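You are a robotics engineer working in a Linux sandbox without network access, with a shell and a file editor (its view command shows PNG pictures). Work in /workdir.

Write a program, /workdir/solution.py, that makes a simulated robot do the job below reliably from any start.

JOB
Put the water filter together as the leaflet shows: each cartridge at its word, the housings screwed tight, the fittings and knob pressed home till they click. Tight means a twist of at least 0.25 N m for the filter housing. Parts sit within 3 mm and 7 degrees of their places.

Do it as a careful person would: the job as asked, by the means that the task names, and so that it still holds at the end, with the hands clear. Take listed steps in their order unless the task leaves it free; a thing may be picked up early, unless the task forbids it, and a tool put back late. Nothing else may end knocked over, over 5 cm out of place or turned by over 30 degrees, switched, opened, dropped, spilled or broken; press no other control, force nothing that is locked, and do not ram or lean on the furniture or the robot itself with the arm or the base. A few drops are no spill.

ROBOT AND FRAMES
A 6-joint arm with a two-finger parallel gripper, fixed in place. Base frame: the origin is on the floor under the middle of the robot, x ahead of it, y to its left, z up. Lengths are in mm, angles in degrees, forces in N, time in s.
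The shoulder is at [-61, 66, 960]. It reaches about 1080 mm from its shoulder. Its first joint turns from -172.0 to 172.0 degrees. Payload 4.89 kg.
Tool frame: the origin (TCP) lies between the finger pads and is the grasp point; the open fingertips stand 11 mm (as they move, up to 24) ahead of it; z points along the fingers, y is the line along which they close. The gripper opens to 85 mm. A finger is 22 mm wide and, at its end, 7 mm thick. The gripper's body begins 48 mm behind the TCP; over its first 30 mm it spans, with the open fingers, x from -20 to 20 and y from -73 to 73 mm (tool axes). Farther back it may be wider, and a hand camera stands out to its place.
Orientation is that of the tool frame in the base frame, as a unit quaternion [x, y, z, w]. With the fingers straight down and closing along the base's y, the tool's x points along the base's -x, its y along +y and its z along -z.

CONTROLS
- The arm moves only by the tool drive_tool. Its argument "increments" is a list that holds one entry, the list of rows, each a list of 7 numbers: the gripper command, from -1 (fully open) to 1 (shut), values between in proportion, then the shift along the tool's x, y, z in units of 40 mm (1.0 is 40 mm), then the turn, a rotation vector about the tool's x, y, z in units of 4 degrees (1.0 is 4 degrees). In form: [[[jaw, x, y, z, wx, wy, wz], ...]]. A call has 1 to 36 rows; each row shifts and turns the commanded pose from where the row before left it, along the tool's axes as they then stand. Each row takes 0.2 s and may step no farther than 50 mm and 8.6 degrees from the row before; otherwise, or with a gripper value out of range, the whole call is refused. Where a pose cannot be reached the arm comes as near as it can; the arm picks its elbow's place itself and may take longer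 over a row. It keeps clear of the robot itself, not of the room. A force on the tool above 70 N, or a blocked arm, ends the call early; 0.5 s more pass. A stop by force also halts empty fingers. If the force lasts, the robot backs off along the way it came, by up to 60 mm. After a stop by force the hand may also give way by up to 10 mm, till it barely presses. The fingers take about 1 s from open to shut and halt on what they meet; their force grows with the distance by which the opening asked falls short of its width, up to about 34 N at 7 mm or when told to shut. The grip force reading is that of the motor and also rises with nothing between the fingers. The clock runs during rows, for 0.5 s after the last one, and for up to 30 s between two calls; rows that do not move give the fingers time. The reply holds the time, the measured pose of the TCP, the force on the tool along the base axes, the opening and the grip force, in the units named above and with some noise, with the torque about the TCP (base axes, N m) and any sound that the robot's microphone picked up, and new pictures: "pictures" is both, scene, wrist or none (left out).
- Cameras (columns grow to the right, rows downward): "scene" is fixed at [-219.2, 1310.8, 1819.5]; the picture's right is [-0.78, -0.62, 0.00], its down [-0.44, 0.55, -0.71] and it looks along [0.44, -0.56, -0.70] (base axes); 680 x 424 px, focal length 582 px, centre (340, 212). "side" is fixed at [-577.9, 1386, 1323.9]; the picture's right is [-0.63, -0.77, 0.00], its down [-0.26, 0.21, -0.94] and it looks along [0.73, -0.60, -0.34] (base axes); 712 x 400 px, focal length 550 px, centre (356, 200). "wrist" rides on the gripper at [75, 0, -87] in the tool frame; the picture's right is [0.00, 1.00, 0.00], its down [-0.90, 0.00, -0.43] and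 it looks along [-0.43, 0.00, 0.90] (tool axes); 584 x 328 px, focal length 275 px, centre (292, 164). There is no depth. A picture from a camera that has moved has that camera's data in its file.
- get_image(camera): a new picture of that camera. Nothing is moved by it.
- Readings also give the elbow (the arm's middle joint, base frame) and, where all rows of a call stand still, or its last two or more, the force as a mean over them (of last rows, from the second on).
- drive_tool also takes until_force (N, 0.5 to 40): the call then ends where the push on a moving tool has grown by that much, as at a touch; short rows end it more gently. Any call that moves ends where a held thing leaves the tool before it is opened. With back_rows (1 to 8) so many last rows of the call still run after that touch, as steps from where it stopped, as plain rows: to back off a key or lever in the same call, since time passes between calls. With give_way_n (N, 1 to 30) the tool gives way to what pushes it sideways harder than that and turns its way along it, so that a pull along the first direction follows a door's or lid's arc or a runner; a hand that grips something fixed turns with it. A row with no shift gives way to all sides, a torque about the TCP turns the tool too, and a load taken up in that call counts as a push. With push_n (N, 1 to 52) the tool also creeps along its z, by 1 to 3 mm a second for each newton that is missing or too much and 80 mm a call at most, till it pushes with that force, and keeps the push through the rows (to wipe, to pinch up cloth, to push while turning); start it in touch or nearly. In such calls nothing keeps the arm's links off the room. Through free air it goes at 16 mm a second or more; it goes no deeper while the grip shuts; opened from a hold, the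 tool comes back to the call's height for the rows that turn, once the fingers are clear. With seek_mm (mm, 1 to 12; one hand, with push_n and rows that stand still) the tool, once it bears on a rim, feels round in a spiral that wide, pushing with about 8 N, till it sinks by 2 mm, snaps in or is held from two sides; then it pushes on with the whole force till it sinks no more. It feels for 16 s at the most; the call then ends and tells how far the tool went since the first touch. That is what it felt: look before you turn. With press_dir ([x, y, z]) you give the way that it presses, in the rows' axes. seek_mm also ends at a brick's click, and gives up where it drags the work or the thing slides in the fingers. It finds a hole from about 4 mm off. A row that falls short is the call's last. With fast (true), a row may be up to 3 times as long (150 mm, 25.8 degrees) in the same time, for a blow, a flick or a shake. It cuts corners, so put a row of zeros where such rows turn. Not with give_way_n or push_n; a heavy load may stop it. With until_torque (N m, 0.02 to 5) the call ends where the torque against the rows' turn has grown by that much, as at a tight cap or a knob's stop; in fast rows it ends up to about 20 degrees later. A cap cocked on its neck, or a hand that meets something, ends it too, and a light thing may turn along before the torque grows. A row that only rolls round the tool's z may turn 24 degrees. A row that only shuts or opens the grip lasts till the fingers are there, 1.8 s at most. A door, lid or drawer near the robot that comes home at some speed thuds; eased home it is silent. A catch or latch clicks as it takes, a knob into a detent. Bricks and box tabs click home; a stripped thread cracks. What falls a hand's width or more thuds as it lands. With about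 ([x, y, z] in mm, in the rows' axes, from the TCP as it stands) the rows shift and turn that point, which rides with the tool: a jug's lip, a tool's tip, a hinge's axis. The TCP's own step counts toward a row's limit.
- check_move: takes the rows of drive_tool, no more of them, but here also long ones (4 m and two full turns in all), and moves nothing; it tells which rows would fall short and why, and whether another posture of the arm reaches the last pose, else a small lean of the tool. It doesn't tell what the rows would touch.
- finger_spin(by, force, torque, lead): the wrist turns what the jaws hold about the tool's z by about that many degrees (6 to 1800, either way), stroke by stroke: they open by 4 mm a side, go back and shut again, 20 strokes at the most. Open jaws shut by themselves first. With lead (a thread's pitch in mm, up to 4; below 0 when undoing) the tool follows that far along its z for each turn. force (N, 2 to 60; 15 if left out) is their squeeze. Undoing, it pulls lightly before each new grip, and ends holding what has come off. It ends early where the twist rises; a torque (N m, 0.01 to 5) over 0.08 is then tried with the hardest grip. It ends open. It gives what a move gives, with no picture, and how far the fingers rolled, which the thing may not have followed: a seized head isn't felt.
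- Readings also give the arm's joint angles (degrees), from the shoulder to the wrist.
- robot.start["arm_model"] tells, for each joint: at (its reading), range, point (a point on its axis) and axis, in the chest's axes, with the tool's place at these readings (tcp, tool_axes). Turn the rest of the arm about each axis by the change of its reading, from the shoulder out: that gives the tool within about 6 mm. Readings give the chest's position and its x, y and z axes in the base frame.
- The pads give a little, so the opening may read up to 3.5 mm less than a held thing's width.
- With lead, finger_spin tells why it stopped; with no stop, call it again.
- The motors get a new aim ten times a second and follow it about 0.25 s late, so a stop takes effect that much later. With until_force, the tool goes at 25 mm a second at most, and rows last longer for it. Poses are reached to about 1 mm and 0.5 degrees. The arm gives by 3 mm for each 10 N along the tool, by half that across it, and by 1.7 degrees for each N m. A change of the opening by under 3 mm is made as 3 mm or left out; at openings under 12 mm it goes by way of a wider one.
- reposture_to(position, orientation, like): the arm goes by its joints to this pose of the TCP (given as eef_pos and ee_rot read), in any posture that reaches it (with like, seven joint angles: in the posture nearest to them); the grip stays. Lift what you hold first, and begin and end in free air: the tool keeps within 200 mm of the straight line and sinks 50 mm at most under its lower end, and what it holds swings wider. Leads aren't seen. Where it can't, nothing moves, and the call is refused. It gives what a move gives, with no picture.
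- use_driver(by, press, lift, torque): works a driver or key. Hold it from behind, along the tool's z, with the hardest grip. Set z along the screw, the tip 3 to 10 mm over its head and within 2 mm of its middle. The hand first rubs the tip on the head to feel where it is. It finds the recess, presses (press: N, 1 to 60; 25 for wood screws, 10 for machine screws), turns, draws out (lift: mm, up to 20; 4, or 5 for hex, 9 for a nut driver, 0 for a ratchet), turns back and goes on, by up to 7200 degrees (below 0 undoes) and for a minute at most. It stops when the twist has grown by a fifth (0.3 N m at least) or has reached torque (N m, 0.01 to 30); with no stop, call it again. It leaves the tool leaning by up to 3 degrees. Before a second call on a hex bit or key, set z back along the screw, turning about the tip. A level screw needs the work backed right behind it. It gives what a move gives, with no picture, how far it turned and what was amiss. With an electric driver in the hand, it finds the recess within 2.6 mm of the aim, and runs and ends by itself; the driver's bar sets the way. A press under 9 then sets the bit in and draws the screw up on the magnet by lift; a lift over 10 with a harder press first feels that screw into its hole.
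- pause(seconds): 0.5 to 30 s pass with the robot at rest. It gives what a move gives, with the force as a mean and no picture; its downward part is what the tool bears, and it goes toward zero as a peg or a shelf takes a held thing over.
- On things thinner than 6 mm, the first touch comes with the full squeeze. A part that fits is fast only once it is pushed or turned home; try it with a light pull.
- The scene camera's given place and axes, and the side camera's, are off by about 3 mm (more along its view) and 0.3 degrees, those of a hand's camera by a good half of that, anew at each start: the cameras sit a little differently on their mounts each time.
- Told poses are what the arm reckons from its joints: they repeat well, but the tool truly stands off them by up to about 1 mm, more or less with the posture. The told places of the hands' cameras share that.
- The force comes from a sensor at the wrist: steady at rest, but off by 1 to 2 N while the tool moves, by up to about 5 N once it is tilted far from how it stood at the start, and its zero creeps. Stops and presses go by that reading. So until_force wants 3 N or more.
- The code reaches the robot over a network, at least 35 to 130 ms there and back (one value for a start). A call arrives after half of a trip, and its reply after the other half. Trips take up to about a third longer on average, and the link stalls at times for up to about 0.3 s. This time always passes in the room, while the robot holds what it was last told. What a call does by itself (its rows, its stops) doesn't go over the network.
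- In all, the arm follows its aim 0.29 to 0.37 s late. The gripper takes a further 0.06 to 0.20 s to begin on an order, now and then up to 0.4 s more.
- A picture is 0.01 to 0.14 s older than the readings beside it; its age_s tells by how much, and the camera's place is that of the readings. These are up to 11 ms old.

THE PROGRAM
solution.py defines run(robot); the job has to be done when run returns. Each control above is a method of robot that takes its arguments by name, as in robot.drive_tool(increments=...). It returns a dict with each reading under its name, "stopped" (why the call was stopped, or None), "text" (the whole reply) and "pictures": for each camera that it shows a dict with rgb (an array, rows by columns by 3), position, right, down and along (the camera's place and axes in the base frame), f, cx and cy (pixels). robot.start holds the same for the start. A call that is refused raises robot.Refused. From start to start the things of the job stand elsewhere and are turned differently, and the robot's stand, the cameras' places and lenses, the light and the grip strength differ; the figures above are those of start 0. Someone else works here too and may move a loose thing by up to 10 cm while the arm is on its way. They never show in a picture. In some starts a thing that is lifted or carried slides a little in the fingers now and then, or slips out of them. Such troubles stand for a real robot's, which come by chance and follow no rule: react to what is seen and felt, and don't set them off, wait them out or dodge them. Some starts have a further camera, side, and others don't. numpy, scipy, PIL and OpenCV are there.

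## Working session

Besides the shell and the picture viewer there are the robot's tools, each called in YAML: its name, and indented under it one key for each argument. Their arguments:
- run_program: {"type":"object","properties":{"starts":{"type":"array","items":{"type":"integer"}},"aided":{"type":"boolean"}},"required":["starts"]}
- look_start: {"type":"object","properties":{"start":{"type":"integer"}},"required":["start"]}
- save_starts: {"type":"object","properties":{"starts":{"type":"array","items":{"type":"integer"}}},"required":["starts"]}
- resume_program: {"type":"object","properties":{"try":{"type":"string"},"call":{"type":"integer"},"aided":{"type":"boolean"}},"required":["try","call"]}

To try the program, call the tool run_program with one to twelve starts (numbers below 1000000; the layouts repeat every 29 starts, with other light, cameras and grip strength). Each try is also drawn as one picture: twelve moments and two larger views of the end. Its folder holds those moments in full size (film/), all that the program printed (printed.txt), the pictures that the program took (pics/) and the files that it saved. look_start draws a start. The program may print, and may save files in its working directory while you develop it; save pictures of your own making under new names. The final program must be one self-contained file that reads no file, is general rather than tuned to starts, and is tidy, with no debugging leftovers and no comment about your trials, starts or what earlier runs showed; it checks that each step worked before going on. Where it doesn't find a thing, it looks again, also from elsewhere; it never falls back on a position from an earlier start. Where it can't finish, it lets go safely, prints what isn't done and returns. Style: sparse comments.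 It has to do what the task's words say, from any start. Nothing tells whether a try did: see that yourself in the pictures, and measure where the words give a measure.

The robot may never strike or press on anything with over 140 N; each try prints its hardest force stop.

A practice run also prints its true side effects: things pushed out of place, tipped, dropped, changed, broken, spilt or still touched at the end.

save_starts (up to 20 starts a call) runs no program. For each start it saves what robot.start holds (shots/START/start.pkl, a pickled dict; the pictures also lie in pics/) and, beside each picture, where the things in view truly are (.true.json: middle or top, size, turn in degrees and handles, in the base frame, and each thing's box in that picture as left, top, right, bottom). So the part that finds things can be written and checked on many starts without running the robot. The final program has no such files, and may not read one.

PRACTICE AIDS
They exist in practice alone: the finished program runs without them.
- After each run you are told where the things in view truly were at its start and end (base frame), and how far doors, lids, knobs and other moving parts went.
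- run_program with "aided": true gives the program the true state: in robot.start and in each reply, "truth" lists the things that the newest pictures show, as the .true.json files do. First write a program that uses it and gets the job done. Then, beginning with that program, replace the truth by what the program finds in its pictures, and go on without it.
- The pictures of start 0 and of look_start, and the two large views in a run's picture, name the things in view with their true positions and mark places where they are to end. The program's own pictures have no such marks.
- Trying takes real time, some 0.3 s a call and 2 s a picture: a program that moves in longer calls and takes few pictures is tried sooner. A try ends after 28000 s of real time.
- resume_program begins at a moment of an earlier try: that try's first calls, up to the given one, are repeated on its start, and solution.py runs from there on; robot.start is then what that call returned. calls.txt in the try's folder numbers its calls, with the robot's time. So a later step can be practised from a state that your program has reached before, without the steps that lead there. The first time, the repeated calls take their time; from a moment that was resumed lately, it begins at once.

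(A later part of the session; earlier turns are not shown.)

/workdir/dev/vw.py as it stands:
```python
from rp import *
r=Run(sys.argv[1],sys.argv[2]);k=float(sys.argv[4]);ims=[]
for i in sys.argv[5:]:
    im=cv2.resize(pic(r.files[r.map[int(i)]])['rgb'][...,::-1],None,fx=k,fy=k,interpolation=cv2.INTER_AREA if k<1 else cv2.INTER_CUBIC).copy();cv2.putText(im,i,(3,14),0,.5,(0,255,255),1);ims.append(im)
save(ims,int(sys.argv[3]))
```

```bash
cd /workdir/dev; sed -n 315,412p ../runs/030_start304/log.txt | cut -c1-220; cat ../src/e_parts.py
```

```text
CARRY elbow (array([421.9,  75. ,   7.8]), 'tilt', 90.0, 'yaw', 170.0) to (array([-130.,  -42.,   28.]), 'tilt', 0.0, 'yaw', 135.0) seated cost 15.9 gape 51.0 tilts [30. 60.]
view 92 [ 181. -646.  844.] 623.9
confirm elbow 0.85 [0.2 0.2 0. ] 0.1
view 93 [ 151. -642.  793.] 625.3
confirm elbow 0.85 [-0.5  0.2  0. ] 0.0
pick elbow short 0.8 None opening 33.1 33 F [1.05 0.88 1.07]
view 94 [ 136. -639.  767.] 628.8
held 0.74 [-0.1  0.2 -0.1][ 0.1 -0.  -0.2]
bring True 45 None 33.1
view 95 [ 664. -486.  827.] 639.8
load elbow 0.68 [0.1 0.1 0.1][-0.  -0.  -0.1] slid 0.68 [0.1 0.1 0.1][ 0.  -0.  -0.1] 
base 0.59 262 [-0.3 -0.1 -0.5] -0.08
insert elbow 0 0
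feel 9.4 sunk 3.3 [ 0.   -0.13  0.  ]
in 1.2 None [ 1.1 -2.5  3.5] ['heard: snap']
view 96 [ 713. -437.  841.] 651.5
base 0.61 270 [ 0.1 -0.  -0.2] 0.05
seated elbow 0.62 1 [  0.1   1.9   0.5 135.9]
CARRY elbow (array([-130. ,  -42. ,   29.9]), 'tilt', 0.5, 'yaw', 135.9) to (array([-130.,  -42.,   28.]), 'tilt', 0.0, 'yaw', -0.0) seated cost 5.6 gape 28.0 tilts [15. 15.]
view 97 [ 635. -487.  903.] 656.8
base 0.59 111 [0.  0.2 0.1] 0.03
seated elbow 0.58 1 [  0.    0.2   0.2 137.3]
view 98 [ 648. -500.  843.] 658.8
base 0.52 102 [ 0.2  0.3 -0. ] 0.02
seated elbow 0.62 1 [  0.    0.3   0.7 136.8]
pick elbow short 0.5 None opening 16.1 16 F [ 0.05 -0.15  0.49]
view 99 [ 654. -506.  812.] 662.7
held 0.58 [-0.3  0.2 -0.1][-0.1  0.1 -0.5]
bring True 25 None 16.1
view 100 [ 661. -507.  838.] 668.8
load elbow 0.86 [-0.  -0.1 -0. ][-0.1 -0.1 -0.4] slid 0.86 [-0.2 -0.1  0.2][-0.1 -0.2 -0.4] 
base 0.7 105 [-0.  -0.4 -0.2] -0.04
insert elbow 0 0
feel 8.5 sunk -0.2 [ 0.28 -1.67  6.05]
view 101 [ 660. -506.  833.] 675.0
load elbow 0.86 [ 0. -0.  0.][-0.  -0.1  0. ] slid 0.86 [-0.1 -0.   0.2][-0.  -0.2  0. ] 
base 0.85 84 [ 0.1  0.  -0.1] -0.01
insert elbow 3 0
feel 11.0 sunk 0.0 [-1.16  0.66  6.11]
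view 102 [ 657. -507.  832.] 681.1
load elbow 0.87 [-0. -0. -0.][-0. -0.  0.] slid 0.86 [ 0.1 -0.  -0.2][ 0.  -0.1  0.1] 
base 0.85 86 [-0.  -0.2 -0.2] -0.02
insert elbow -3 0
feel 11.1 sunk 0.0 [-0.53  0.87  6.3 ]
view 103 [ 664. -506.  832.] 687.1
load elbow 0.88 [-0.  0. -0.][-0.  -0.1  0. ] slid 0.88 [-0.1  0.   0.2][-0.1 -0.1 -0. ] 
base 0.86 79 [ 0.  -0.1 -0.1] 0.0
insert elbow 0 2.8
feel 9.4 sunk -0.1 [-1.38  1.42  6.31]
view 104 [ 660. -510.  833.] 693.3
load elbow 0.89 [ 0. -0.  0.][0. 0. 0.] slid 0.89 [-0.1 -0.   0.2][ 0. -0.  0.] 
base 0.83 102 [ 0.1  0.2 -0.2] 0.04
insert elbow 0 -2.8
feel 11.3 sunk 0.0 [-0.46  1.17  6.44]
view 105 [ 661. -504.  832.] 699.4
load elbow 0.89 [-0.  0. -0.][-0.  -0.   0.1] slid 0.89 [-0.2  0.   0.2][-0.  -0.1  0. ] 
base 0.77 103 [-0.  -0.  -0.1] -0.03
insert elbow 0 0
feel 8.5 sunk 0.2 [-0.88 -1.54  4.69]
view 106 [ 660. -507.  834.] 705.7
load elbow 0.87 [ 0. -0.  0.][-0. -0. -0.] slid 0.86 [-0.1 -0.   0.2][-0.  -0.1 -0. ] 
base 0.86 83 [ 0.1  0.1 -0.1] 0.01
insert elbow 6 0
feel 11.0 sunk 0.1 [-1.36  0.65  6.29]
view 107 [ 655. -506.  832.] 711.7
load elbow 0.86 [-0. -0. -0.][ 0.  -0.   0.1] slid 0.86 [ 0.1 -0.1 -0.2][ 0.  -0.   0.2] 
base 0.87 90 [-0.2  0.  -0.3] 0.02
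insert elbow -6 0
feel 11.3 sunk 0.1 [-0.17  0.84  6.75]
view 108 [ 667. -507.  833.] 717.9
load elbow 0.89 [ 0. -0.  0.][-0. -0. -0.] slid 0.89 [-0.1  0.   0.2][-0.  -0.1 -0.1] 
base 0.92 70 [ 0.2 -0.1 -0.1] 0.01
insert elbow 9 0
feel 11.0 sunk 0.0 [-1.01  1.1   6.65]
view 109 [ 652. -507.  833.] 724.2
load elbow 0.85 [-0. -0. -0.][-0. -0.  0.] slid 0.85 [ 0.1 -0.  -0.2][ 0.  -0.   0.1] 
base 0.87 92 [-0.1 -0.1 -0.3] -0.02
insert elbow -9 0
feel 11.2 sunk 0.0 [-1.12  1.11  6.14]
view 110 [ 670. -507.  833.] 730.4
HITCH blocked
bring True 22 None 16.1
view 111 [ 654. -506.  828.] 735.7
load elbow 0.67 [0.  0.1 0. ][0.  0.  0.1] slid 0.65 [-0.1  0.1  0.3][-0. -0. -0.] 
view 112 [ 639. -493.  890.] 742.7
seek elbow [ 650.96 -503.3   786.7 ]
view 113 [ 629. -504.  977.] 744.8
view 114 [ 729. -466.  974.] 747.0
view 115 [ 666. -523.  901.] 751.5
view 116 [ 711. -549.  894.] 752.9
admit elbow 0.41 False (array([-115. ,  -44.5,   26.4]), 'tilt', 13.1, 'yaw', -51.1)
view 117 [ 677. -530.  886.] 756.5
view 118 [ 709. -560.  881.] 757.9
admit elbow 0.17 False (array([-134.8,  -68.5,   31.1]), 'tilt', 77.5, 'yaw', 45.4)
view 119 [ 107. -747. 1004.] 764.5
view 120 [ 107. -526. 1004.] 766.4
view 121 [ 287. -516. 1004.] 768.1
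view 122 [ 288. -696. 1005.] 769.8


# ---------------------------------------------------------------- the kit
# The base's frame has its origin on the bench, x from IN to OUT and y from the ports to the necks.
# A part's frame has its origin at the end that goes in, and lines up with the base's when it is home.

TABLE, DECK, BLOCK_TOP, RACK_TOP = 740, 28, 20, 12
NECKS, NECK_Y, PORT_Y = (-86, 0, 86), 32, -42
PORTS = {-130: 'blue', -100: 'red', -68: 'green', -40: 'green', 0: 'black', 40: 'green', 68: 'green', 130: 'metal'}
UPRIGHT = np.eye(4)
NEEDLE = 225


class Kind:
    """A sort of thing.

    rests: how it stands or lies, the likeliest first. repeat: the turn about z after which its shape
    is the same (0: any). marked: its face tells how it is turned all the same. fans: its usual grips.
    spares: further closing axes, each with its width and the points on which it may close.
    """

    def __init__(self, name, pieces, rests, repeat=0, pitch=2.5, fans=(), spares=(), marked=False):
        self.name, self.solid, self.rests, self.repeat = name, Solid(pieces, pitch), rests, repeat
        self.fans, self.spares, self.marked = fans, spares, marked
        self.points = self.solid.skin(4 if fans else 20)
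        self.middle = (self.points.min(0) + self.points.max(0)) / 2
        self.radius = np.linalg.norm(self.points - self.middle, axis=1).max()
        self.turns = spin(np.arange(0, 360, 360 if marked else repeat or 15))
        self.end_for_end = upturned(2 * self.middle[2])

    def grips(self):
        grips = [grip for fan in self.fans for grip in fan if takes(self.solid, *grip[:2])]
        rounds = spin(np.arange(0, 360, 15 if self.marked else 360))
        return Grips([(S @ G, *rest) for S in rounds for G, *rest in grips], self.turns)


def lying(height, roll=0, pitch=0):
    return shift(0, 0, height) @ frame(turn(Y, 90 + pitch) @ turn(Z, roll))


def upturned(height):
    return frame(turn(Y, 180), (0, 0, height))


def base_pieces():
    pieces = box((-145.8, -68.5, 0), (145.8, 68.5, 27.7), 'white') + post(27.7, 40.6, 3.9, 'grey', at=(98, PORT_Y))
    for x in NECKS:
        at = (x, NECK_Y)
        pieces += post(27.7, 44.3, 23.6, 'grey', at=at) + post(44.3, 44.35, 20.1, 'hole', at=at)
        pieces += post(44.3, 51.5, 6.7, 'grey', at=at)
    for x, tone in PORTS.items():
        pieces += post(27.7, 39.4, 7.8 if tone == 'green' else 8.8, tone, at=(x, PORT_Y))
    return pieces


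def cartridge(name, tone):
    pieces = post(0, 6, 18.8, 'grey') + post(6, 50.3, 18.3, tone) + post(50.3, 64.9, 18.4, 'white')
    pieces += post(64.9, 77, 18.3, tone) + post(77, 85.5, 18.8, 'grey')
    pieces += post(85.5, 85.55, 16.9, tone, bore=10) + post(85.5, 85.55, 6.8, 'hole')
    return Kind(name, pieces, [UPRIGHT, lying(18.8)],
                fans=[fan(z * Z, Y, -Z, 37, (12,), cost=(70 - z) / 14) for z in (70, 56, 42)],
                spares=[(Y, 37, [z * Z for z in (9, 31, 54, 76)])])


def link_pieces():
    pieces = pipe([(-14, 0, 18.4)] + bend(-5.1, 28.2, 8.9, 180, 90) + bend(5.1, 28.2, 8.9, 90, 0) + [(14, 0, 18.4)],
                  5.7, 'green')
    for x in (-14, 14):
        pieces += post(0, 11.5, 4.15, 'white', at=(x, 0)) + post(11.5, 20.4, 6.66, 'green', at=(x, 0))
    return pieces


def spout():
    path = np.array([(0, -y, z) for y, z in ((0, 32), (0, 100), (1.8, 109), (7.3, 116.7), (15, 121.1), (26, 122.2),
                                             (38.9, 119), (44.4, 108), (44.1, 93))])
    pieces = post(0, 12, 5, 'white') + post(12, 15.5, 11.7, 'metal') + post(15.5, 32.1, 7.7, 'metal')
    fans = [fan(25 * Z, Y, -Z, 15.6, dips=(5, 7), tilts=BOTH_WAYS),
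            fan(path[4:6].mean(0), X, -Z, 8.8, (9,), tilts=STEEP, cost=1)]
    fans += [fan(z * Z, Y, -Z, 8.8, dips=(3.3, 5.5), tilts=BOTH_WAYS, cost=z / 60) for z in (44, 60, 76, 90)]
    for a, b in (path[4:6], path[7:9]):
        fans.append(fan((a + b) / 2, np.cross(X, unit(b - a)), unit(b - a), 8.8, dips=(2.6,), tilts=BOTH_WAYS, cost=2))
    return Kind('spout', pieces + pipe(path, 4.2, 'metal'), [lying(12.3, -1.2, 4.1), lying(12.3, 181.2, 4.1)], 360,
                fans=fans)


BASE = Kind('base', base_pieces(), [UPRIGHT], 360)
BLOCK = Kind('block', box((-65, -98, 0), (65, 98, BLOCK_TOP), 'wood'), [UPRIGHT], 180)
RACK = Kind('rack', box((-125, -20.5, 0), (125, -13.5, 11.8), 'wood') + box((-125, 13.5, 0), (125, 20.5, 11.8), 'wood')
            + box((-125, -13.5, 0), (-108, 13.5, 4), 'wood') + box((108, -13.5, 0), (125, 13.5, 4), 'wood'),
            [UPRIGHT], 180)
LEAFLET = Kind('leaflet', box((-210, 0, -1), (210, 297, 0), 'paper', shift(0, 0, 1) @ frame(turn(X, 62)))
               + box((-190, 18, 0), (190, 140, 30), 'paper', edges=False), [UPRIGHT], 360)
SEAL = Kind('seal', post(0, 5, 28.46, 'red', bore=24.2), [UPRIGHT, shift(0, 0, RACK_TOP)],
            fans=[fan((26.3, 0, 4.3), X, -Z, 6.5, (2.5,), tilts=(0,))],
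            spares=[(turn(Y, tilt) @ X, 6.5, [(26.3, 0, 4.3)]) for tilt in (0, 22, -22)])
CARTRIDGES = [cartridge('silt cartridge', 'white'), cartridge('carbon cartridge', 'black'),
              cartridge('mineral cartridge', 'orange')]
HOUSING = Kind('housing', post(0, 17.4, 27.8, 'blue', bore=23) + post(17.4, 81.6, 27, 'glass')
               + post(81.6, 97.5, 27.8, 'blue'), [UPRIGHT, lying(27.8)],
               fans=[fan(z * Z, Y, -Z, 56.3, (13,), cost=abs(78 - z) / 14) for z in (84, 72, 58)]
               + [fan(z * Z, Y, -Z, 56.3, (4.5,), tilts=TILTS[5:], cost=4) for z in (68, 44)],
               spares=[(Y, 56.3, [z * Z for z in (10, 36, 62, 88)])])
LINK = Kind('link', link_pieces(), [UPRIGHT, lying(6.9, 90, 1.5)], 180, 1.8,
            [fan(20 * Z, X, -Z, 41.9, (6,), (5,), BOTH_WAYS), fan(37 * Z, Y, -Z, 11.4, (8,), tilts=STEEP, cost=1)],
            [(X, 41.9, [16 * Z, 22 * Z]), (Z, 43, [(x, 0, 21.5) for x in (-8, 8)])])
ELBOW = Kind('elbow', post(0, 11.5, 5.1, 'white') + post(11.5, 36.2, 8, 'blue')
             + rod((0, 0, 28.2), (-22.2, 0, 28.2), 6.7, 'blue') + rod((-22.2, 0, 28.2), (-25, 0, 28.2), 5.5, 'white'),
             [lying(8, 90), lying(8, -90)], 360, 1.8,
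             [fan((-8.5, 0, 28.2), X, -Z, 33, (6,), (6,), BOTH_WAYS), fan(28 * Z, Y, -Z, 16, (8,), tilts=STEEP)],
             [(Z, 36.2, [18.1 * Z]), (Z, 13.4, [(-17, 0, 28.2)]), (X, 16, [15 * Z]), (X, 33, [(-8.5, 0, 28.2)]),
              (turn(Y, -42) @ Z, 45, [(-10, 0, 16.8)])])
STOPPER = Kind('stopper', post(0, 11.5, 5, 'white') + post(11.5, 26.5, 7.6, 'red'),
               [lying(7.8), upturned(26.5)], 0, 1.5,
               [fan(21 * Z, Y, -Z, 15.8, (6,), (5.8,)), fan(23.5 * Z, Y, -Z, 15.8, dips=(5.6, 3.5), cost=.5)],
               [(Y, 15.8, [15 * Z, 21 * Z]), (Z, 27.5, [13.5 * Z])])
GAUGE = Kind('gauge', post(0, 12, 5, 'white') + post(12, 21.2, 7, 'metal') + post(21.2, 34.55, 16.74, 'black')
             + post(34.55, 34.65, 14.9, 'white'),
             [UPRIGHT, shift(0, 0, 8), lying(16.7), upturned(34.65), lying(4.4, pitch=-29)],
             fans=[fan(28 * Z, Y, -Z, 33.3, (7, 4), (6,), (0, 15, 30, 45, 60, 90, 135))],
             spares=[(Y, 33.3, [26 * Z]), (Z, 34.6, [17.3 * Z])], marked=True)
KNOB = Kind('knob', post(0, 17, 12.95, 'black'), [UPRIGHT, lying(13)], pitch=2,
            fans=[fan(10 * Z, Y, -Z, 25.9, (6.5, 3.5), (6,), (0, 15, 30, 45, 60, 90, 135))],
            spares=[(Y, 25.9, [8.5 * Z]), (Z, 17, [8.5 * Z])])
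SPOUT = spout()


class Site:
    """A part's place on the base.

    mouth: how far over its home the part first meets the base. drop: from how high it may be let go.
    """

    def __init__(self, kind, x, y, z=DECK, mouth=12, drop=3):
        self.kind, self.home, self.mouth, self.drop = kind, shift(x, y, z), mouth, drop
        self.presses, self.clicked = 0, False


def leaflet_steps():
    return [[Site(SEAL, x, NECK_Y, mouth=17, drop=16.2) for x in NECKS],
            [Site(kind, x, NECK_Y, mouth=26, drop=1) for kind, x in zip(CARTRIDGES, NECKS)],
            [Site(HOUSING, x, NECK_Y, 40, mouth=74, drop=0) for x in sorted(NECKS, key=abs)],
            [Site(LINK, x, PORT_Y) for x in (-54, 54)],
            [Site(STOPPER, -100, PORT_Y), Site(ELBOW, -130, PORT_Y)],
            [Site(GAUGE, 0, PORT_Y)], [Site(KNOB, 98, PORT_Y, 30, mouth=11)], [Site(SPOUT, 130, PORT_Y)]]
```

```bash
cd /workdir/dev; OMP_NUM_THREADS=1 python3 vw.py 030 304 3 1 96 98 99 100 101 106 111 112 115
```

```text
(no output)
```

View /tmp/v.png

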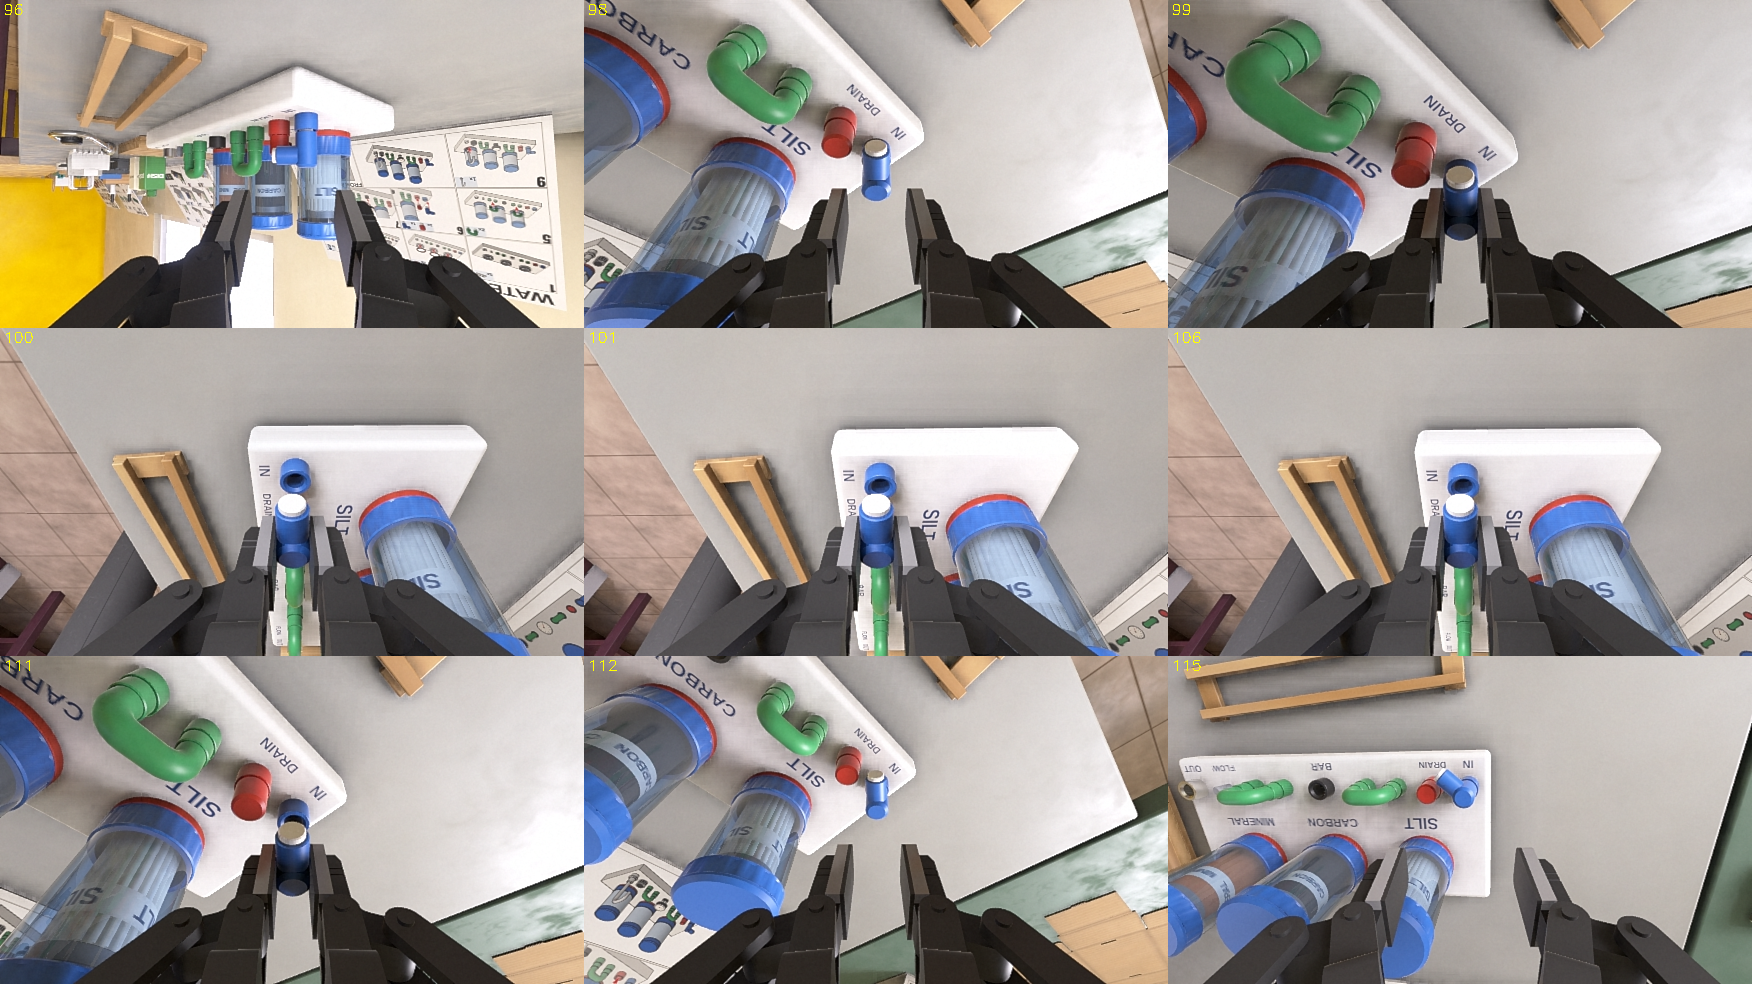

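```bash
cd /workdir/dev; awk '/^DONE elbow/{f=1} f' ../runs/030_start306/log.txt | cut -c1-200 | head -70
```

```text
DONE elbow 767.3
checkpoint 13 767.3
CARRY gauge (array([106.2, 115.6,   0. ]), 'tilt', 0.1, 'yaw', -0.3) to (array([  0., -42.,  28.]), 'tilt', 0.0, 'yaw', 0.0) seated cost 5.0 gape 45.3 tilts [0. 0.]
view 123 [ 442. -572.  874.] 772.3
confirm gauge 0.6 [-0.3  0.1  0. ] 0.0
CARRY gauge (array([106.5, 115.5,   0. ]), 'tilt', 0.1, 'yaw', 35.7) to (array([  0., -42.,  28.]), 'tilt', 0.0, 'yaw', -0.0) seated cost 4.6 gape 51.3 tilts [30. 30.]
view 124 [ 387. -579.  863.] 775.9
confirm gauge 0.46 [-1.5  0.3  0. ] 0.0
CARRY gauge (array([108. , 115.3,   0. ]), 'tilt', 0.1, 'yaw', -178.8) to (array([  0., -42.,  28.]), 'tilt', 0.0, 'yaw', -0.0) seated cost 2.8 gape 51.3 tilts [15. 15.]
view 125 [ 421. -593.  871.] 778.4
confirm gauge 0.7 [ 1.8 -0.2  0. ] 0.0
CARRY gauge (array([106.2, 115.5,   0. ]), 'tilt', 0.1, 'yaw', 37.2) to (array([  0., -42.,  28.]), 'tilt', 0.0, 'yaw', -0.0) seated cost 4.6 gape 51.3 tilts [30. 30.]
view 126 [ 388. -581.  862.] 780.8
confirm gauge 0.44 [-1.8  0.1  0. ] 0.0
CARRY gauge (array([108. , 115.4,   0. ]), 'tilt', 0.1, 'yaw', -178.8) to (array([ -0., -42.,  28.]), 'tilt', 0.0, 'yaw', -0.0) seated cost 2.8 gape 51.3 tilts [15. 15.]
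view 127 [ 421. -594.  870.] 783.2
confirm gauge 0.7 [ 1.8 -0.6  0. ] 0.0
CARRY gauge (array([106.2, 116. ,   0. ]), 'tilt', 0.1, 'yaw', 37.2) to (array([  0., -42.,  28.]), 'tilt', 0.0, 'yaw', 0.0) seated cost 4.6 gape 51.3 tilts [30. 30.]
view 128 [ 388. -580.  862.] 785.7
confirm gauge 0.45 [-1.4  0.5  0. ] 0.0
CARRY gauge (array([107.5, 115.5,   0. ]), 'tilt', 0.1, 'yaw', 179.7) to (array([  0., -42.,  28.]), 'tilt', 0.0, 'yaw', 0.0) seated cost 2.8 gape 51.3 tilts [15. 15.]
view 129 [ 422. -594.  871.] 788.1
confirm gauge 0.69 [ 1.  -0.1  0. ] 0.0
CARRY gauge (array([106.6, 115.6,   0. ]), 'tilt', 0.1, 'yaw', 37.2) to (array([ -0., -42.,  28.]), 'tilt', 0.0, 'yaw', 0.0) seated cost 4.6 gape 51.3 tilts [30. 30.]
view 130 [ 387. -580.  863.] 790.6
confirm gauge 0.44 [-1.5  0.4  0. ] 0.0
CARRY gauge (array([108. , 115.2,   0. ]), 'tilt', 0.1, 'yaw', -178.8) to (array([  0., -42.,  28.]), 'tilt', 0.0, 'yaw', -0.0) seated cost 2.8 gape 51.3 tilts [15. 15.]
view 131 [ 421. -594.  871.] 793.0
confirm gauge 0.7 [ 1.7 -0.6  0. ] 0.0
CARRY gauge (array([106.3, 115.8,   0. ]), 'tilt', 0.1, 'yaw', 37.2) to (array([  0., -42.,  28.]), 'tilt', 0.0, 'yaw', 0.0) seated cost 4.6 gape 51.3 tilts [30. 30.]
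view 132 [ 387. -581.  862.] 795.4
confirm gauge 0.43 [-1.8  0.2  0. ] 0.0
CARRY gauge (array([108.1, 115.6,   0. ]), 'tilt', 0.1, 'yaw', -178.8) to (array([ -0., -42.,  28.]), 'tilt', 0.0, 'yaw', -0.0) seated cost 2.8 gape 51.3 tilts [15. 15.]
view 133 [ 422. -594.  871.] 797.9
confirm gauge 0.73 [ 2.1 -0.1  0. ] 0.0
CARRY gauge (array([106. , 115.7,   0. ]), 'tilt', 0.1, 'yaw', 35.7) to (array([ -0., -42.,  28.]), 'tilt', 0.0, 'yaw', -0.0) seated cost 4.6 gape 51.3 tilts [30. 30.]
view 134 [ 387. -579.  862.] 800.4
confirm gauge 0.46 [-1.9  0.3 -0. ] 0.0
CARRY gauge (array([107.9, 115.4,   0. ]), 'tilt', 0.1, 'yaw', 179.7) to (array([  0., -42.,  28.]), 'tilt', 0.0, 'yaw', -0.0) seated cost 2.8 gape 51.3 tilts [15. 15.]
view 135 [ 421. -593.  870.] 803.0
confirm gauge 0.71 [ 1.7 -0.1  0. ] 0.0
CARRY gauge (array([106.2, 115.5,   0. ]), 'tilt', 0.1, 'yaw', 37.2) to (array([ -0., -42.,  28.]), 'tilt', 0.0, 'yaw', 0.0) seated cost 4.6 gape 51.3 tilts [30. 30.]
view 136 [ 388. -580.  863.] 805.4
confirm gauge 0.43 [-1.8 -0.1  0. ] 0.0
CARRY gauge (array([108. , 115.6,   0. ]), 'tilt', 0.1, 'yaw', -178.8) to (array([  0., -42.,  28.]), 'tilt', 0.0, 'yaw', 0.0) seated cost 2.8 gape 51.3 tilts [15. 15.]
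view 137 [ 422. -594.  870.] 807.9
confirm gauge 0.72 [ 1.8 -0.2  0. ] 0.0
CARRY gauge (array([106.2, 115.7,   0. ]), 'tilt', 0.1, 'yaw', 37.2) to (array([  0., -42.,  28.]), 'tilt', 0.0, 'yaw', 0.0) seated cost 4.6 gape 51.3 tilts [30. 30.]
view 138 [ 387. -581.  863.] 810.3
confirm gauge 0.44 [-1.8  0.3  0. ] 0.0
```

```bash
cd /workdir/dev; awk '/^DONE knob/{f=1} f' ../runs/030_start307/log.txt | cut -c1-200 | head -120
```

```text
DONE knob 882.9
checkpoint 15 882.9
CARRY spout (array([-214.7,   -9.5,   12.3]), 'tilt', 94.1, 'yaw', -179.3) to (array([-285.4,   14.1,   12.3]), 'tilt', 94.2, 'yaw', -89.3) aside cost 14.1 gape 26.8 tilts [4. 4.]
view 159 [427. 771. 859.] 890.4
confirm spout 0.48 [ 0.1 -0.1  0. ] 0.0
view 160 [425. 767. 799.] 891.9
confirm spout 0.59 [-0.2 -0.2 -0. ] 0.1
pick spout short 1.1 None opening 8.7 8.8 F [ 0.85 -0.16 -0.13]
view 161 [425. 765. 770.] 895.6
held 0.62 [1.2 0.4 0.1][-0.1  0.1  1. ]
bring True 17 None 8.7
view 162 [400. 790. 785.] 899.9
load spout 0.49 [0.1 0.1 0.1][ 0.  -0.1 -0.3] slid 0.49 [-0.1  0.2  0.3][ 0.  -0.3 -0.3] 
view 163 [395. 792. 848.] 905.7
confirm spout 0.63 [-1.2  0.7 -0. ] 0.2
CARRY spout (array([-287.2,   13. ,   12.3]), 'tilt', 94.2, 'yaw', -89.0) to (array([130., -42.,  28.]), 'tilt', 0.0, 'yaw', 0.0) seated cost 6.0 gape 33.6 tilts [56. 38.]
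view 164 [305. 789. 836.] 908.9
confirm spout 0.45 [ 0.2  0.2 -0. ] 0.4
view 165 [356. 790. 803.] 910.5
confirm spout 0.51 [ 0.3 -0.2 -0. ] 0.1
pick spout short 1.4 None opening 16.0 15.6 F [0.72 0.98 0.84]
view 166 [410. 792. 767.] 915.5
held 0.5 [0.5 0.5 0.8][ 0.  0. -0.]
bring True 28 None 16.0
view 167 [402. 357. 831.] 922.2
load spout 0.53 [0.4 0.1 0.2][-0.2  0.  -0. ] slid 0.67 [6.7 0.1 2.5][ -0.2 -16.    0.1] SLID
base 0.37 89 [-0.2  0.2 -0.5] -0.0
insert spout 0 0
in 5.1 stopped in row 9: the force on the tool changed by as much as was asked; the commanded pose now lies on the row's line, as far along as the tool got [0.1 0.7 0.9] ['heard: snap']
view 168 [403. 322. 922.] 930.4
view 169 [384. 384. 970.] 932.7
view 170 [305. 419. 963.] 934.0
base 0.78 74 [ 0.3 -0.1 -0.1] 0.01
seated spout 0.27 3 [  0.9   1.    6.6 -15.9]
view 171 [416. 320. 871.] 943.6
base 0.68 78 [-0.3  0.2  0.2] 0.06
press 26 [0.1 0.8 5.4] stopped in row 8: the force on the tool changed by as much as was asked; the commanded pose now lies on the row's line, as far along as the tool got [1.  0.6 0.1] []
press 34 [0.3 0.5 5.3] stopped in row 9: the force on the tool changed by as much as was asked; the commanded pose now lies on the row's line, as far along as the tool got [ 1.3  0.2 -1.1] []
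press 40 [ 3.7 -4.4  0.8] stopped in row 13: the force on the tool changed by as much as was asked; the commanded pose now lies on the row's line, as far along as the tool got [ 0.7 -8.3 -1.4] ['heard
view 172 [428. 333. 874.] 960.7
view 173 [421. 308. 946.] 962.9
view 174 [473. 375. 963.] 964.2
base 0.75 60 [-0.1  0.1  0.1] -0.0
seated spout 0.56 3 [ 0.1  1.   0.6 12.6]
```

```bash
cd /workdir/dev; sed -n '/^def read_dial/,/^def label_is_low/p' ../src/f_find.py; OMP_NUM_THREADS=1 python3 vw.py 030 306 3 1 123 124 125; cp /tmp/v.png /tmp/v306.png; tail -5 ../runs/030_start307/log.txt | cut -c1-300;  grep -n "press 40" ../runs/030_start307/log.txt | tail -1| cut -c150-400; OMP_NUM_THREADS=1 python3 vw.py 030 307 3 1 166 167 168 169 170 171 172 173 174
```

```text
def read_dial(T, view):
    """The gauge's pose T, turned so that the needle points as in the view."""
    degrees = np.arange(0, 360, 1.5)
    points = apply(T @ spin(degrees), [(r, 0, 34.6) for r in np.arange(3, 9.6, .5)])
    if T[2, 2] < .9 or not view.shows(points[::10]).all():
        return None
    return T @ spin(degrees[sample(view.colour, view.project(points))[..., 1:].sum((1, 2)).argmin()] - NEEDLE)


def label_is_low(T, view, others):
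view 172 [428. 333. 874.] 960.7
view 173 [421. 308. 946.] 962.9
view 174 [473. 375. 963.] 964.2
base 0.75 60 [-0.1  0.1  0.1] -0.0
seated spout 0.56 3 [ 0.1  1.   0.6 12.6]
, as far along as the tool got [ 0.7 -8.3 -1.4] ['heard: snap']
```

View /tmp/v306.png

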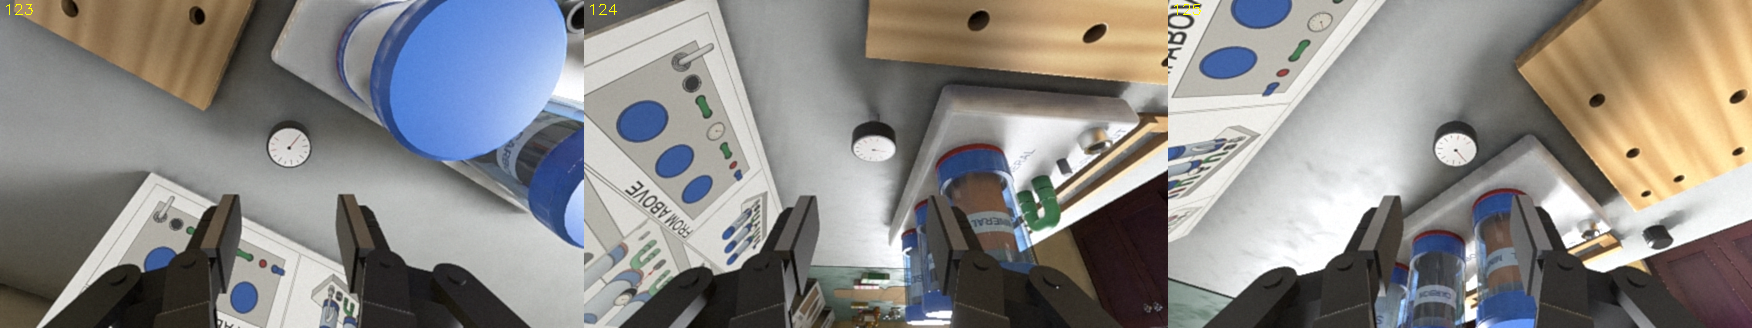

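View /tmp/v.png

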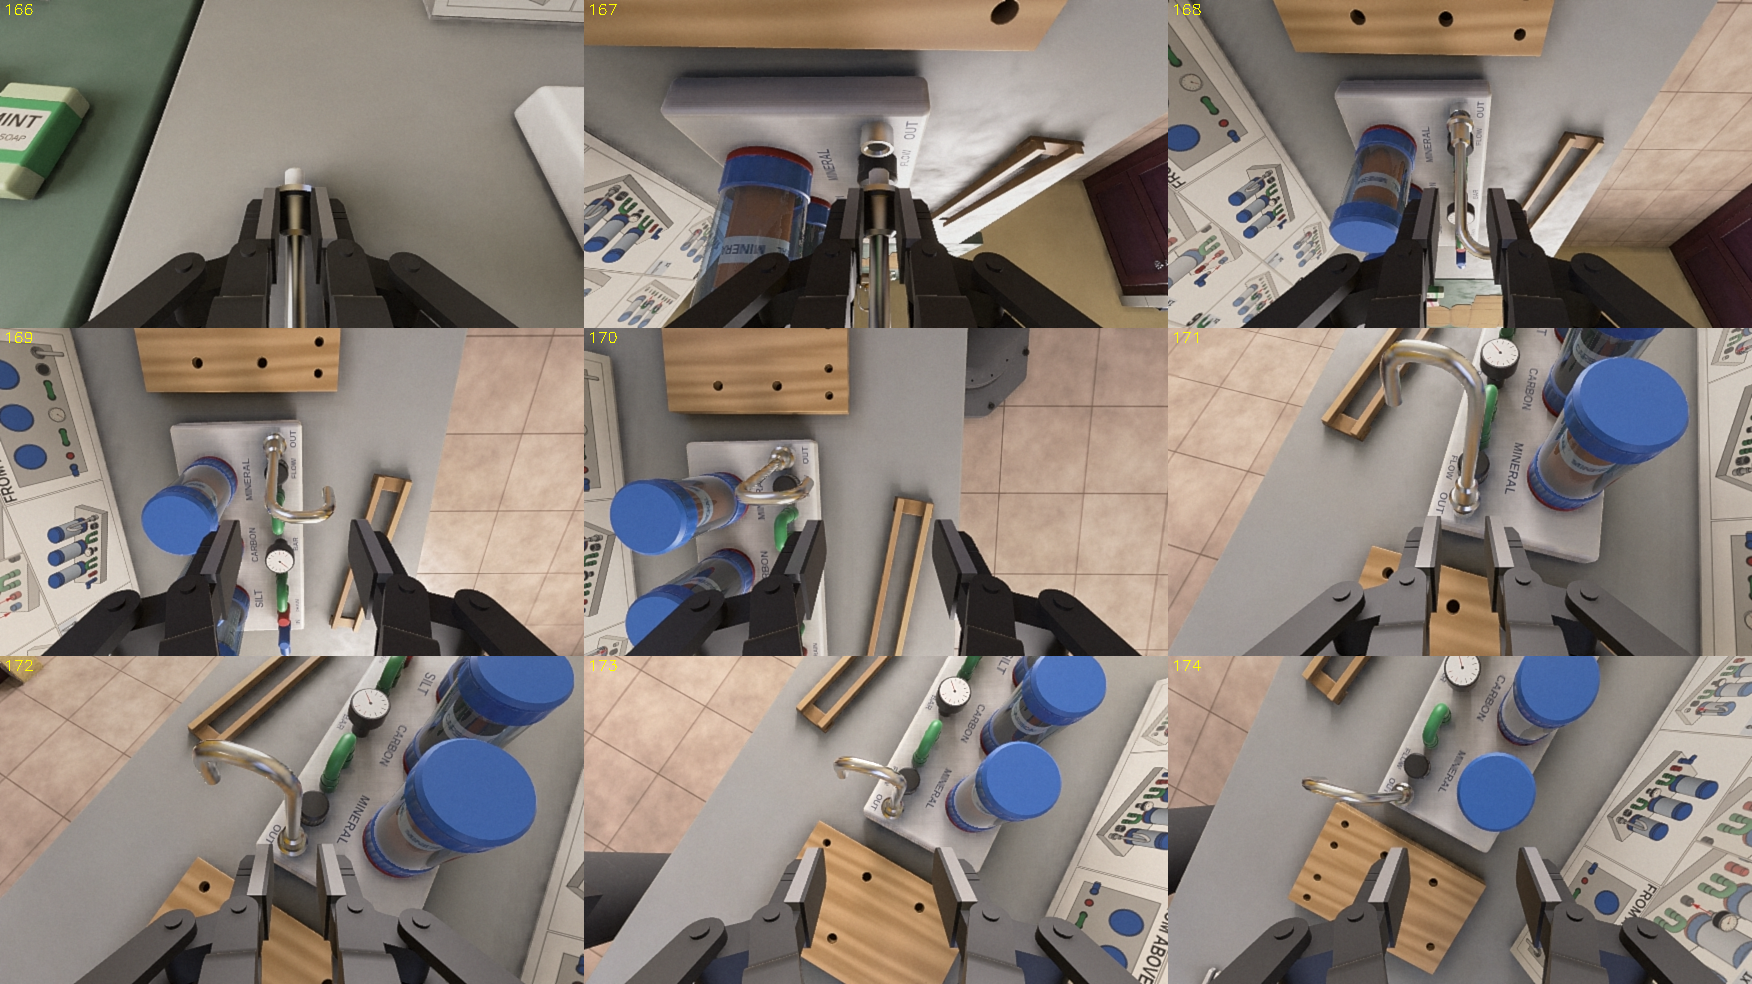

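```bash
cd /workdir/dev; cat rp.py q2.py p16.py; cat dbg.py; sed -n '1,140p' ../src/f_find.py
```

```text
from t6 import *
import re
class Run:
    def __init__(s,run,start,state=0):
        s.d=f'/workdir/runs/{run}_start{start}/'
        s.files=sorted((f[:-4] for f in glob.glob(s.d+'pics/*_wrist.png')),key=lambda f:int(f.split('/')[-1].split('_')[0]))
        s.st=pickle.load(open(s.d+'state%02d.pkl'%state,'rb')); s.base=s.st['base']
        s.log=open(s.d+'log.txt').read().split('\n')
        s.map={};j=0
        for l in s.log:
            m=re.match(r'view (\d+) \[(.*)\]',l)
            if m:
                t=np.array(m[2].split(),float)
                while np.linalg.norm((camera_pose(json.load(open(s.files[j]+'.json')))@inv(MOUNT))[:3,3]-t)>6: j+=1
                s.map[int(m[1])]=j;j+=1
    def view(s,i,w=30):
        v=View(pic(s.files[s.map[i]]),MOUNT,w); v.correct(s.st['error']); return v
def overlay(v,items,k=3,crop=None):
    im=cv2.resize(v.rgb,None,fx=k,fy=k,interpolation=cv2.INTER_CUBIC)[...,::-1].copy(); pts=[]
    for solid,T,col in items:
        e=Outline(v,solid,T); pts.append(e.uv)
        for u in e.uv: cv2.circle(im,tuple(((u+.5)*k-.5).round().astype(int)),1,col,-1)
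    if crop:
        c=((np.vstack(pts).min(0)+np.vstack(pts).max(0))/2*k).astype(int); w,h=crop
        x=int(np.clip(c[0]-w//2,0,im.shape[1]-w));y=int(np.clip(c[1]-h//2,0,im.shape[0]-h)); im=im[y:y+h,x:x+w]
    return im
def save(ims,cols,f='/tmp/v.png'):
    while len(ims)%cols: ims.append(ims[0]*0)
    if os.path.exists(f): os.remove(f)
    cv2.imwrite(f,np.vstack([np.hstack(ims[i:i+cols]) for i in range(0,len(ims),cols)]))
from rp import *
note=print
import lib
lib.note=print
import t6
class A: pass
def job_of(r):
    j=Job.__new__(Job); j.steps=leaflet_steps(); j.failures=[]; j.cover=0; load(j,r.st); return j
if __name__=='__main__':
  ims=[]
  for st,idx,yaw in ((73,(157,158,159,160,162),0),):
    r=Run('023',st,15); j=job_of(r); site=j.steps[-1][0]
    part=[t for t in j.loose if t.kind is SPOUT][0]; 
    for i in idx:
        part.T=j.base.T@site.home@spin(yaw); t=time.time(); v=r.view(i,9 if i==157 else 27)
        j.sight_seated(part,site,v); print(i,round(time.time()-t,2),(inv(j.base.T)@part.T)[:3,2])
  for st in (63,66):
    r=Run('023',st,15); j=job_of(r); site=j.steps[-1][0]
    part=[t for t in j.loose if t.kind is SPOUT][0]
    k=[n for n,l in enumerate(r.log) if l.startswith('seated spout')][0]
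    i0=int([l for l in r.log[:k] if l.startswith('view')][-1].split()[1])
    for i in range(i0,i0+4):
        part.T=j.base.T@site.home@spin(-45 if st==66 else 0); v=r.view(i,27)
        j.sight_seated(part,site,v); print(i,(inv(j.base.T)@part.T)[:3,2]); ims.append(overlay(v,[(SPOUT.solid,part.T,(0,0,255))],2,(400,400)))
  save(ims,4)
from p9 import *
import rp
def jobat(run,start,n):
    d=pickle.load(open(f'/workdir/runs/{run}_start{start}/state%02d.pkl'%n,'rb'));job=Job(Dummy);load(job,d);job.arm.aim=d['aim']
    d0=pickle.load(open(f'/workdir/runs/{run}_start{start}/state00.pkl','rb'))
    job.extent=footing([Thing(BASE,d0['base'])]+[Thing(KINDS[n],T) for n,T,s in d0['loose']]);job.seek=lambda *a:None
    return job
def cases():
    a=jobat('027',141,10);b=jobat('027',134,5);c=jobat('027',137,6);d=jobat('027',119,0)
    p=[t for t in b.loose if t.kind is CARTRIDGES[2]][0];p.T=b.base.T@shift(-196.6,61.7,0)@spin(31.4)@lying(18.8)
    far=max((t for t in c.loose if t.kind is HOUSING),key=lambda t:np.linalg.norm(t.place-HUB))
    return [(a,[t for t in a.loose if t.kind is LINK][0]),(b,p),(c,far),(d,[t for t in d.loose if t.kind is ELBOW][0])]
if __name__=='__main__':
    ims=[]
    for job,part in cases():
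        im=draw(job,.75).copy();ims.append(im)
        pl=job.planner(part);print(part.kind.name,job.local(part.T),pl.start.picks.costs.min(),np.isfinite(pl.start.picks.costs).sum(),np.hypot(*(part.place-HUB)[:2]))
    rp.save(ims,2)


import os, pickle, time
PICS = []
STOP_AFTER_SURVEY = False
KINDS = {k.name: k for k in [BASE, BLOCK, RACK, LEAFLET] + [k for k, _ in KIT]}
np.set_printoptions(suppress=True, precision=2, linewidth=200)
def note(*a):
    with open('log.txt', 'a') as f: print(*a, file=f)
def delta(A, B, tool):
    p = apply(tool, 14 * Z)
    D = B @ inv(A)
    return str(np.round((apply(D, p) - p) @ tool[:3, :3], 1)) + str(np.round(Rotation.from_matrix(D[:3, :3]).as_rotvec(degrees=True) @ tool[:3, :3], 1))
def dump(job):
    sites = [s for st in job.steps for s in st]
    return dict(t=job.arm.reply['t'], error=job.error, base=job.base.T, frame=job.frame, strange=job.strange[::4, ::4].copy(), aim=job.arm.aim, jaws=job.arm.jaws,
                loose=[(t.kind.name, t.T, t.slack) for t in job.loose], fitted=[(sites.index(s), s.home) for s in job.fitted])
def load(job, d):
    sites = [s for st in job.steps for s in st]
    job.error, job.base, job.frame = d['error'], Thing(BASE, d['base']), d['frame']
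    job.strange = np.kron(d['strange'], np.ones((4, 4))).astype(np.float32)
    job.loose = [Thing(KINDS[n], T, s) for n, T, s in d['loose']]
    job.fitted = [sites[i] for i, _ in d['fitted']]
    for i, h in d['fitted']: sites[i].home = h
def checkpoint(job):
    pickle.dump(dump(job), open('state%02d.pkl' % len(job.fitted), 'wb'))
    note('checkpoint', len(job.fitted), job.arm.reply['t'])
RESUME = None
def restore(job):
    if RESUME and job.arm.reply['t'] > 1:
        d = pickle.load(open(RESUME, 'rb')); load(job, d); job.arm.jaws = d['jaws']
LIMIT = 1500


def fit(solid, T, views, spans, others=(), prior=None, camera=False):
    """Draw the outline onto the pictures' edges. spans: how far to search (px) in each round.

    prior: a pose, a pivot and a 6 x 6 weight that hold the fit to it. With camera, the hand
    camera's mounting error is fitted too and the views are corrected for it.
    """
    for span in spans:
        pivot = T[:3, 3] if prior is None else apply(T @ inv(prior[0]), prior[1])
        A, b = np.diag([1e-2] * 3 + [3.] * 3 + [.05] * 3 + [1e4] * 3), np.zeros(12)
        A[3:6, 3:6] += 1e7 * solid.round * np.outer(T[:3, 2], T[:3, 2])
        for view in views:
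            edges = Outline(view, solid, T, others)
            if len(edges) < 3:
                continue
            miss, weight = edges.search(span)
            rate = edges.rates()
            J = np.hstack([rate, np.cross(edges.points - pivot, rate),
                           -rate @ view.R, -np.cross(edges.points - view.eye, rate) @ view.R])
            weight = weight / (1 + (3 * miss / span / edges.zoom) ** 2)
            A += J.T @ (J * weight[:, None])
            b += J.T @ (weight * miss)
        if prior is not None:
            A[:6, :6] += prior[2]
            back = Rotation.from_matrix(prior[0][:3, :3] @ T[:3, :3].T).as_rotvec()
            b[:6] += prior[2] @ np.r_[prior[1] - pivot, back]
        n = 12 if camera else 6
        step = np.linalg.solve(A[:n, :n], b[:n])
        T = nudge(T, step[:6], pivot)
        for view in views if camera else ():
            view.correct(view.error @ nudge(np.eye(4), step[6:], np.zeros(3)))
    return T


def scan(solid, T, views, moves, others=()):
    """The pose, of T after each of some small moves, whose outline the views show best."""
    score = np.zeros(len(moves))
    for view in views:
        edges = Outline(view, solid, T, others)
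        if len(edges):
            score += edges.evidence(view.project(apply(moves, edges.points)).swapaxes(0, 1))[0].sum(0)
    return moves[score.argmax()] @ T


def slides(T, xs, ys=(0,), turns=(0,)):
    """Moves along the x and y axes of T, with turns about its z axis."""
    x, y, degrees = (a.ravel() for a in np.meshgrid(xs, ys, turns))
    return T @ frame(turn(Z, degrees), np.column_stack([x, y, 0 * x])) @ inv(T)


def level(T, pivot=None, slack=0.01):
    """A prior that lets a pose slide and turn on its support, and leave it by about slack (mm)."""
    firm = 1 / slack ** 2
    return T, T[:3, 3] if pivot is None else pivot, np.diag([0, 0, firm, 400 * firm, 400 * firm, 0])


def match(solid, T, view, others=(), span=1.2):
    """The share of the expected outline that the view shows, and how long that outline is."""
    edges = Outline(view, solid, T, others)
    if len(edges) < 3:
        return 0, 0
    miss, weight = edges.search(span)
    return float(np.mean(weight * (np.abs(miss) < span * edges.zoom))), len(edges)


def base_guesses(view):
    """Poses of the base at which the row of coloured ports fits a view, the best first."""
    _, _, stats, middles = cv2.connectedComponentsWithStats((view.tones['green'] > 100).astype(np.uint8))
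    spots = view.ground(middles[1:][stats[1:, cv2.CC_STAT_AREA] < 900], TABLE + 35)
    spots = spots[np.linalg.norm(spots - HUB, axis=1) < 1100]
    if not len(spots):
        return []
    R = turn(Z, np.arange(0, 360, 1.5))
    T = np.concatenate([frame(R, spots[:, None] - R @ (x, PORT_Y, 35)).reshape(-1, 4, 4) for x in (-40, 40)])
    score = 0
    for x, tone in PORTS.items():
        if tone != 'metal':
            blurred = cv2.dilate(view.tones[tone], np.ones((3, 3)))
            score = score + sample(blurred, view.project(apply(T, (x, PORT_Y, 35)))) / 7
    slab = [(x, y, DECK) for x in (-135, -43, 43, 135) for y in (-15, 20, 55)]
    score = score * sample(view.tones['white'], view.project(apply(T, slab))).mean(1)
    return [T[i] for i in np.argsort(-score)[:2] if score[i] > .35]


def find_base(views):
    best, found = .6, None
    for view in views:
        for T in base_guesses(view):
            T = fit(BASE.solid, T, [view], (5, 4, 3, 2), prior=level(T))
            share, length = match(BASE.solid, T, view, span=2)
            if share > best and length > 150:
                best, found = share, T
    return found


# ---------------------------------------------------------------- finding things

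class Thing:
    """slack: how far (mm) its height may be off; small where it rests on a known level."""

    def __init__(self, kind, T, slack=.01):
        self.kind, self.T, self.slack = kind, T, slack
        self.share, self.doubts, self.rolls, self.site = 1, 0, 0, None
        self.laid = self.strayed = False

    @property
    def place(self):
        return apply(self.T, self.kind.middle)

    @property
    def rests(self):
        return self.slack < .1

    def meets(self, other, depth=3):
        gap = np.linalg.norm(self.place - other.place)
        if gap > self.kind.radius + other.kind.radius:
            return False
        if self.kind is other.kind and gap < 8:
            return True
        small, large = sorted((self, other), key=lambda thing: thing.kind.radius)
        if large.kind is LEAFLET:
            x, y, _ = apply(inv(large.T) @ small.T, small.kind.points).T
            return np.mean((np.abs(x) < 215) & (y > -3) & (y < 170)) > .3
        points = small.kind.points
        if small.T[2, 2] > .99:
            points = points[points[:, 2] > min(13, points[:, 2].max() - 1)]
        inside = large.kind.solid.distance(apply(inv(large.T) @ small.T, points))
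        return np.mean(inside < -depth) > .04 or self.kind is other.kind and np.mean(inside < 1) > .4


def screens(things, near, reach=70):
    """Those of the things that may hide a part of near."""
    def close(thing):
        gap = thing.place - near.place
        return thing is not near and np.linalg.norm(gap[:2]) < thing.kind.radius + near.kind.radius + reach
    return [(thing.kind.solid, thing.T) for thing in things if close(thing)]


def support(thing, views, others=(), span=1.3):
```

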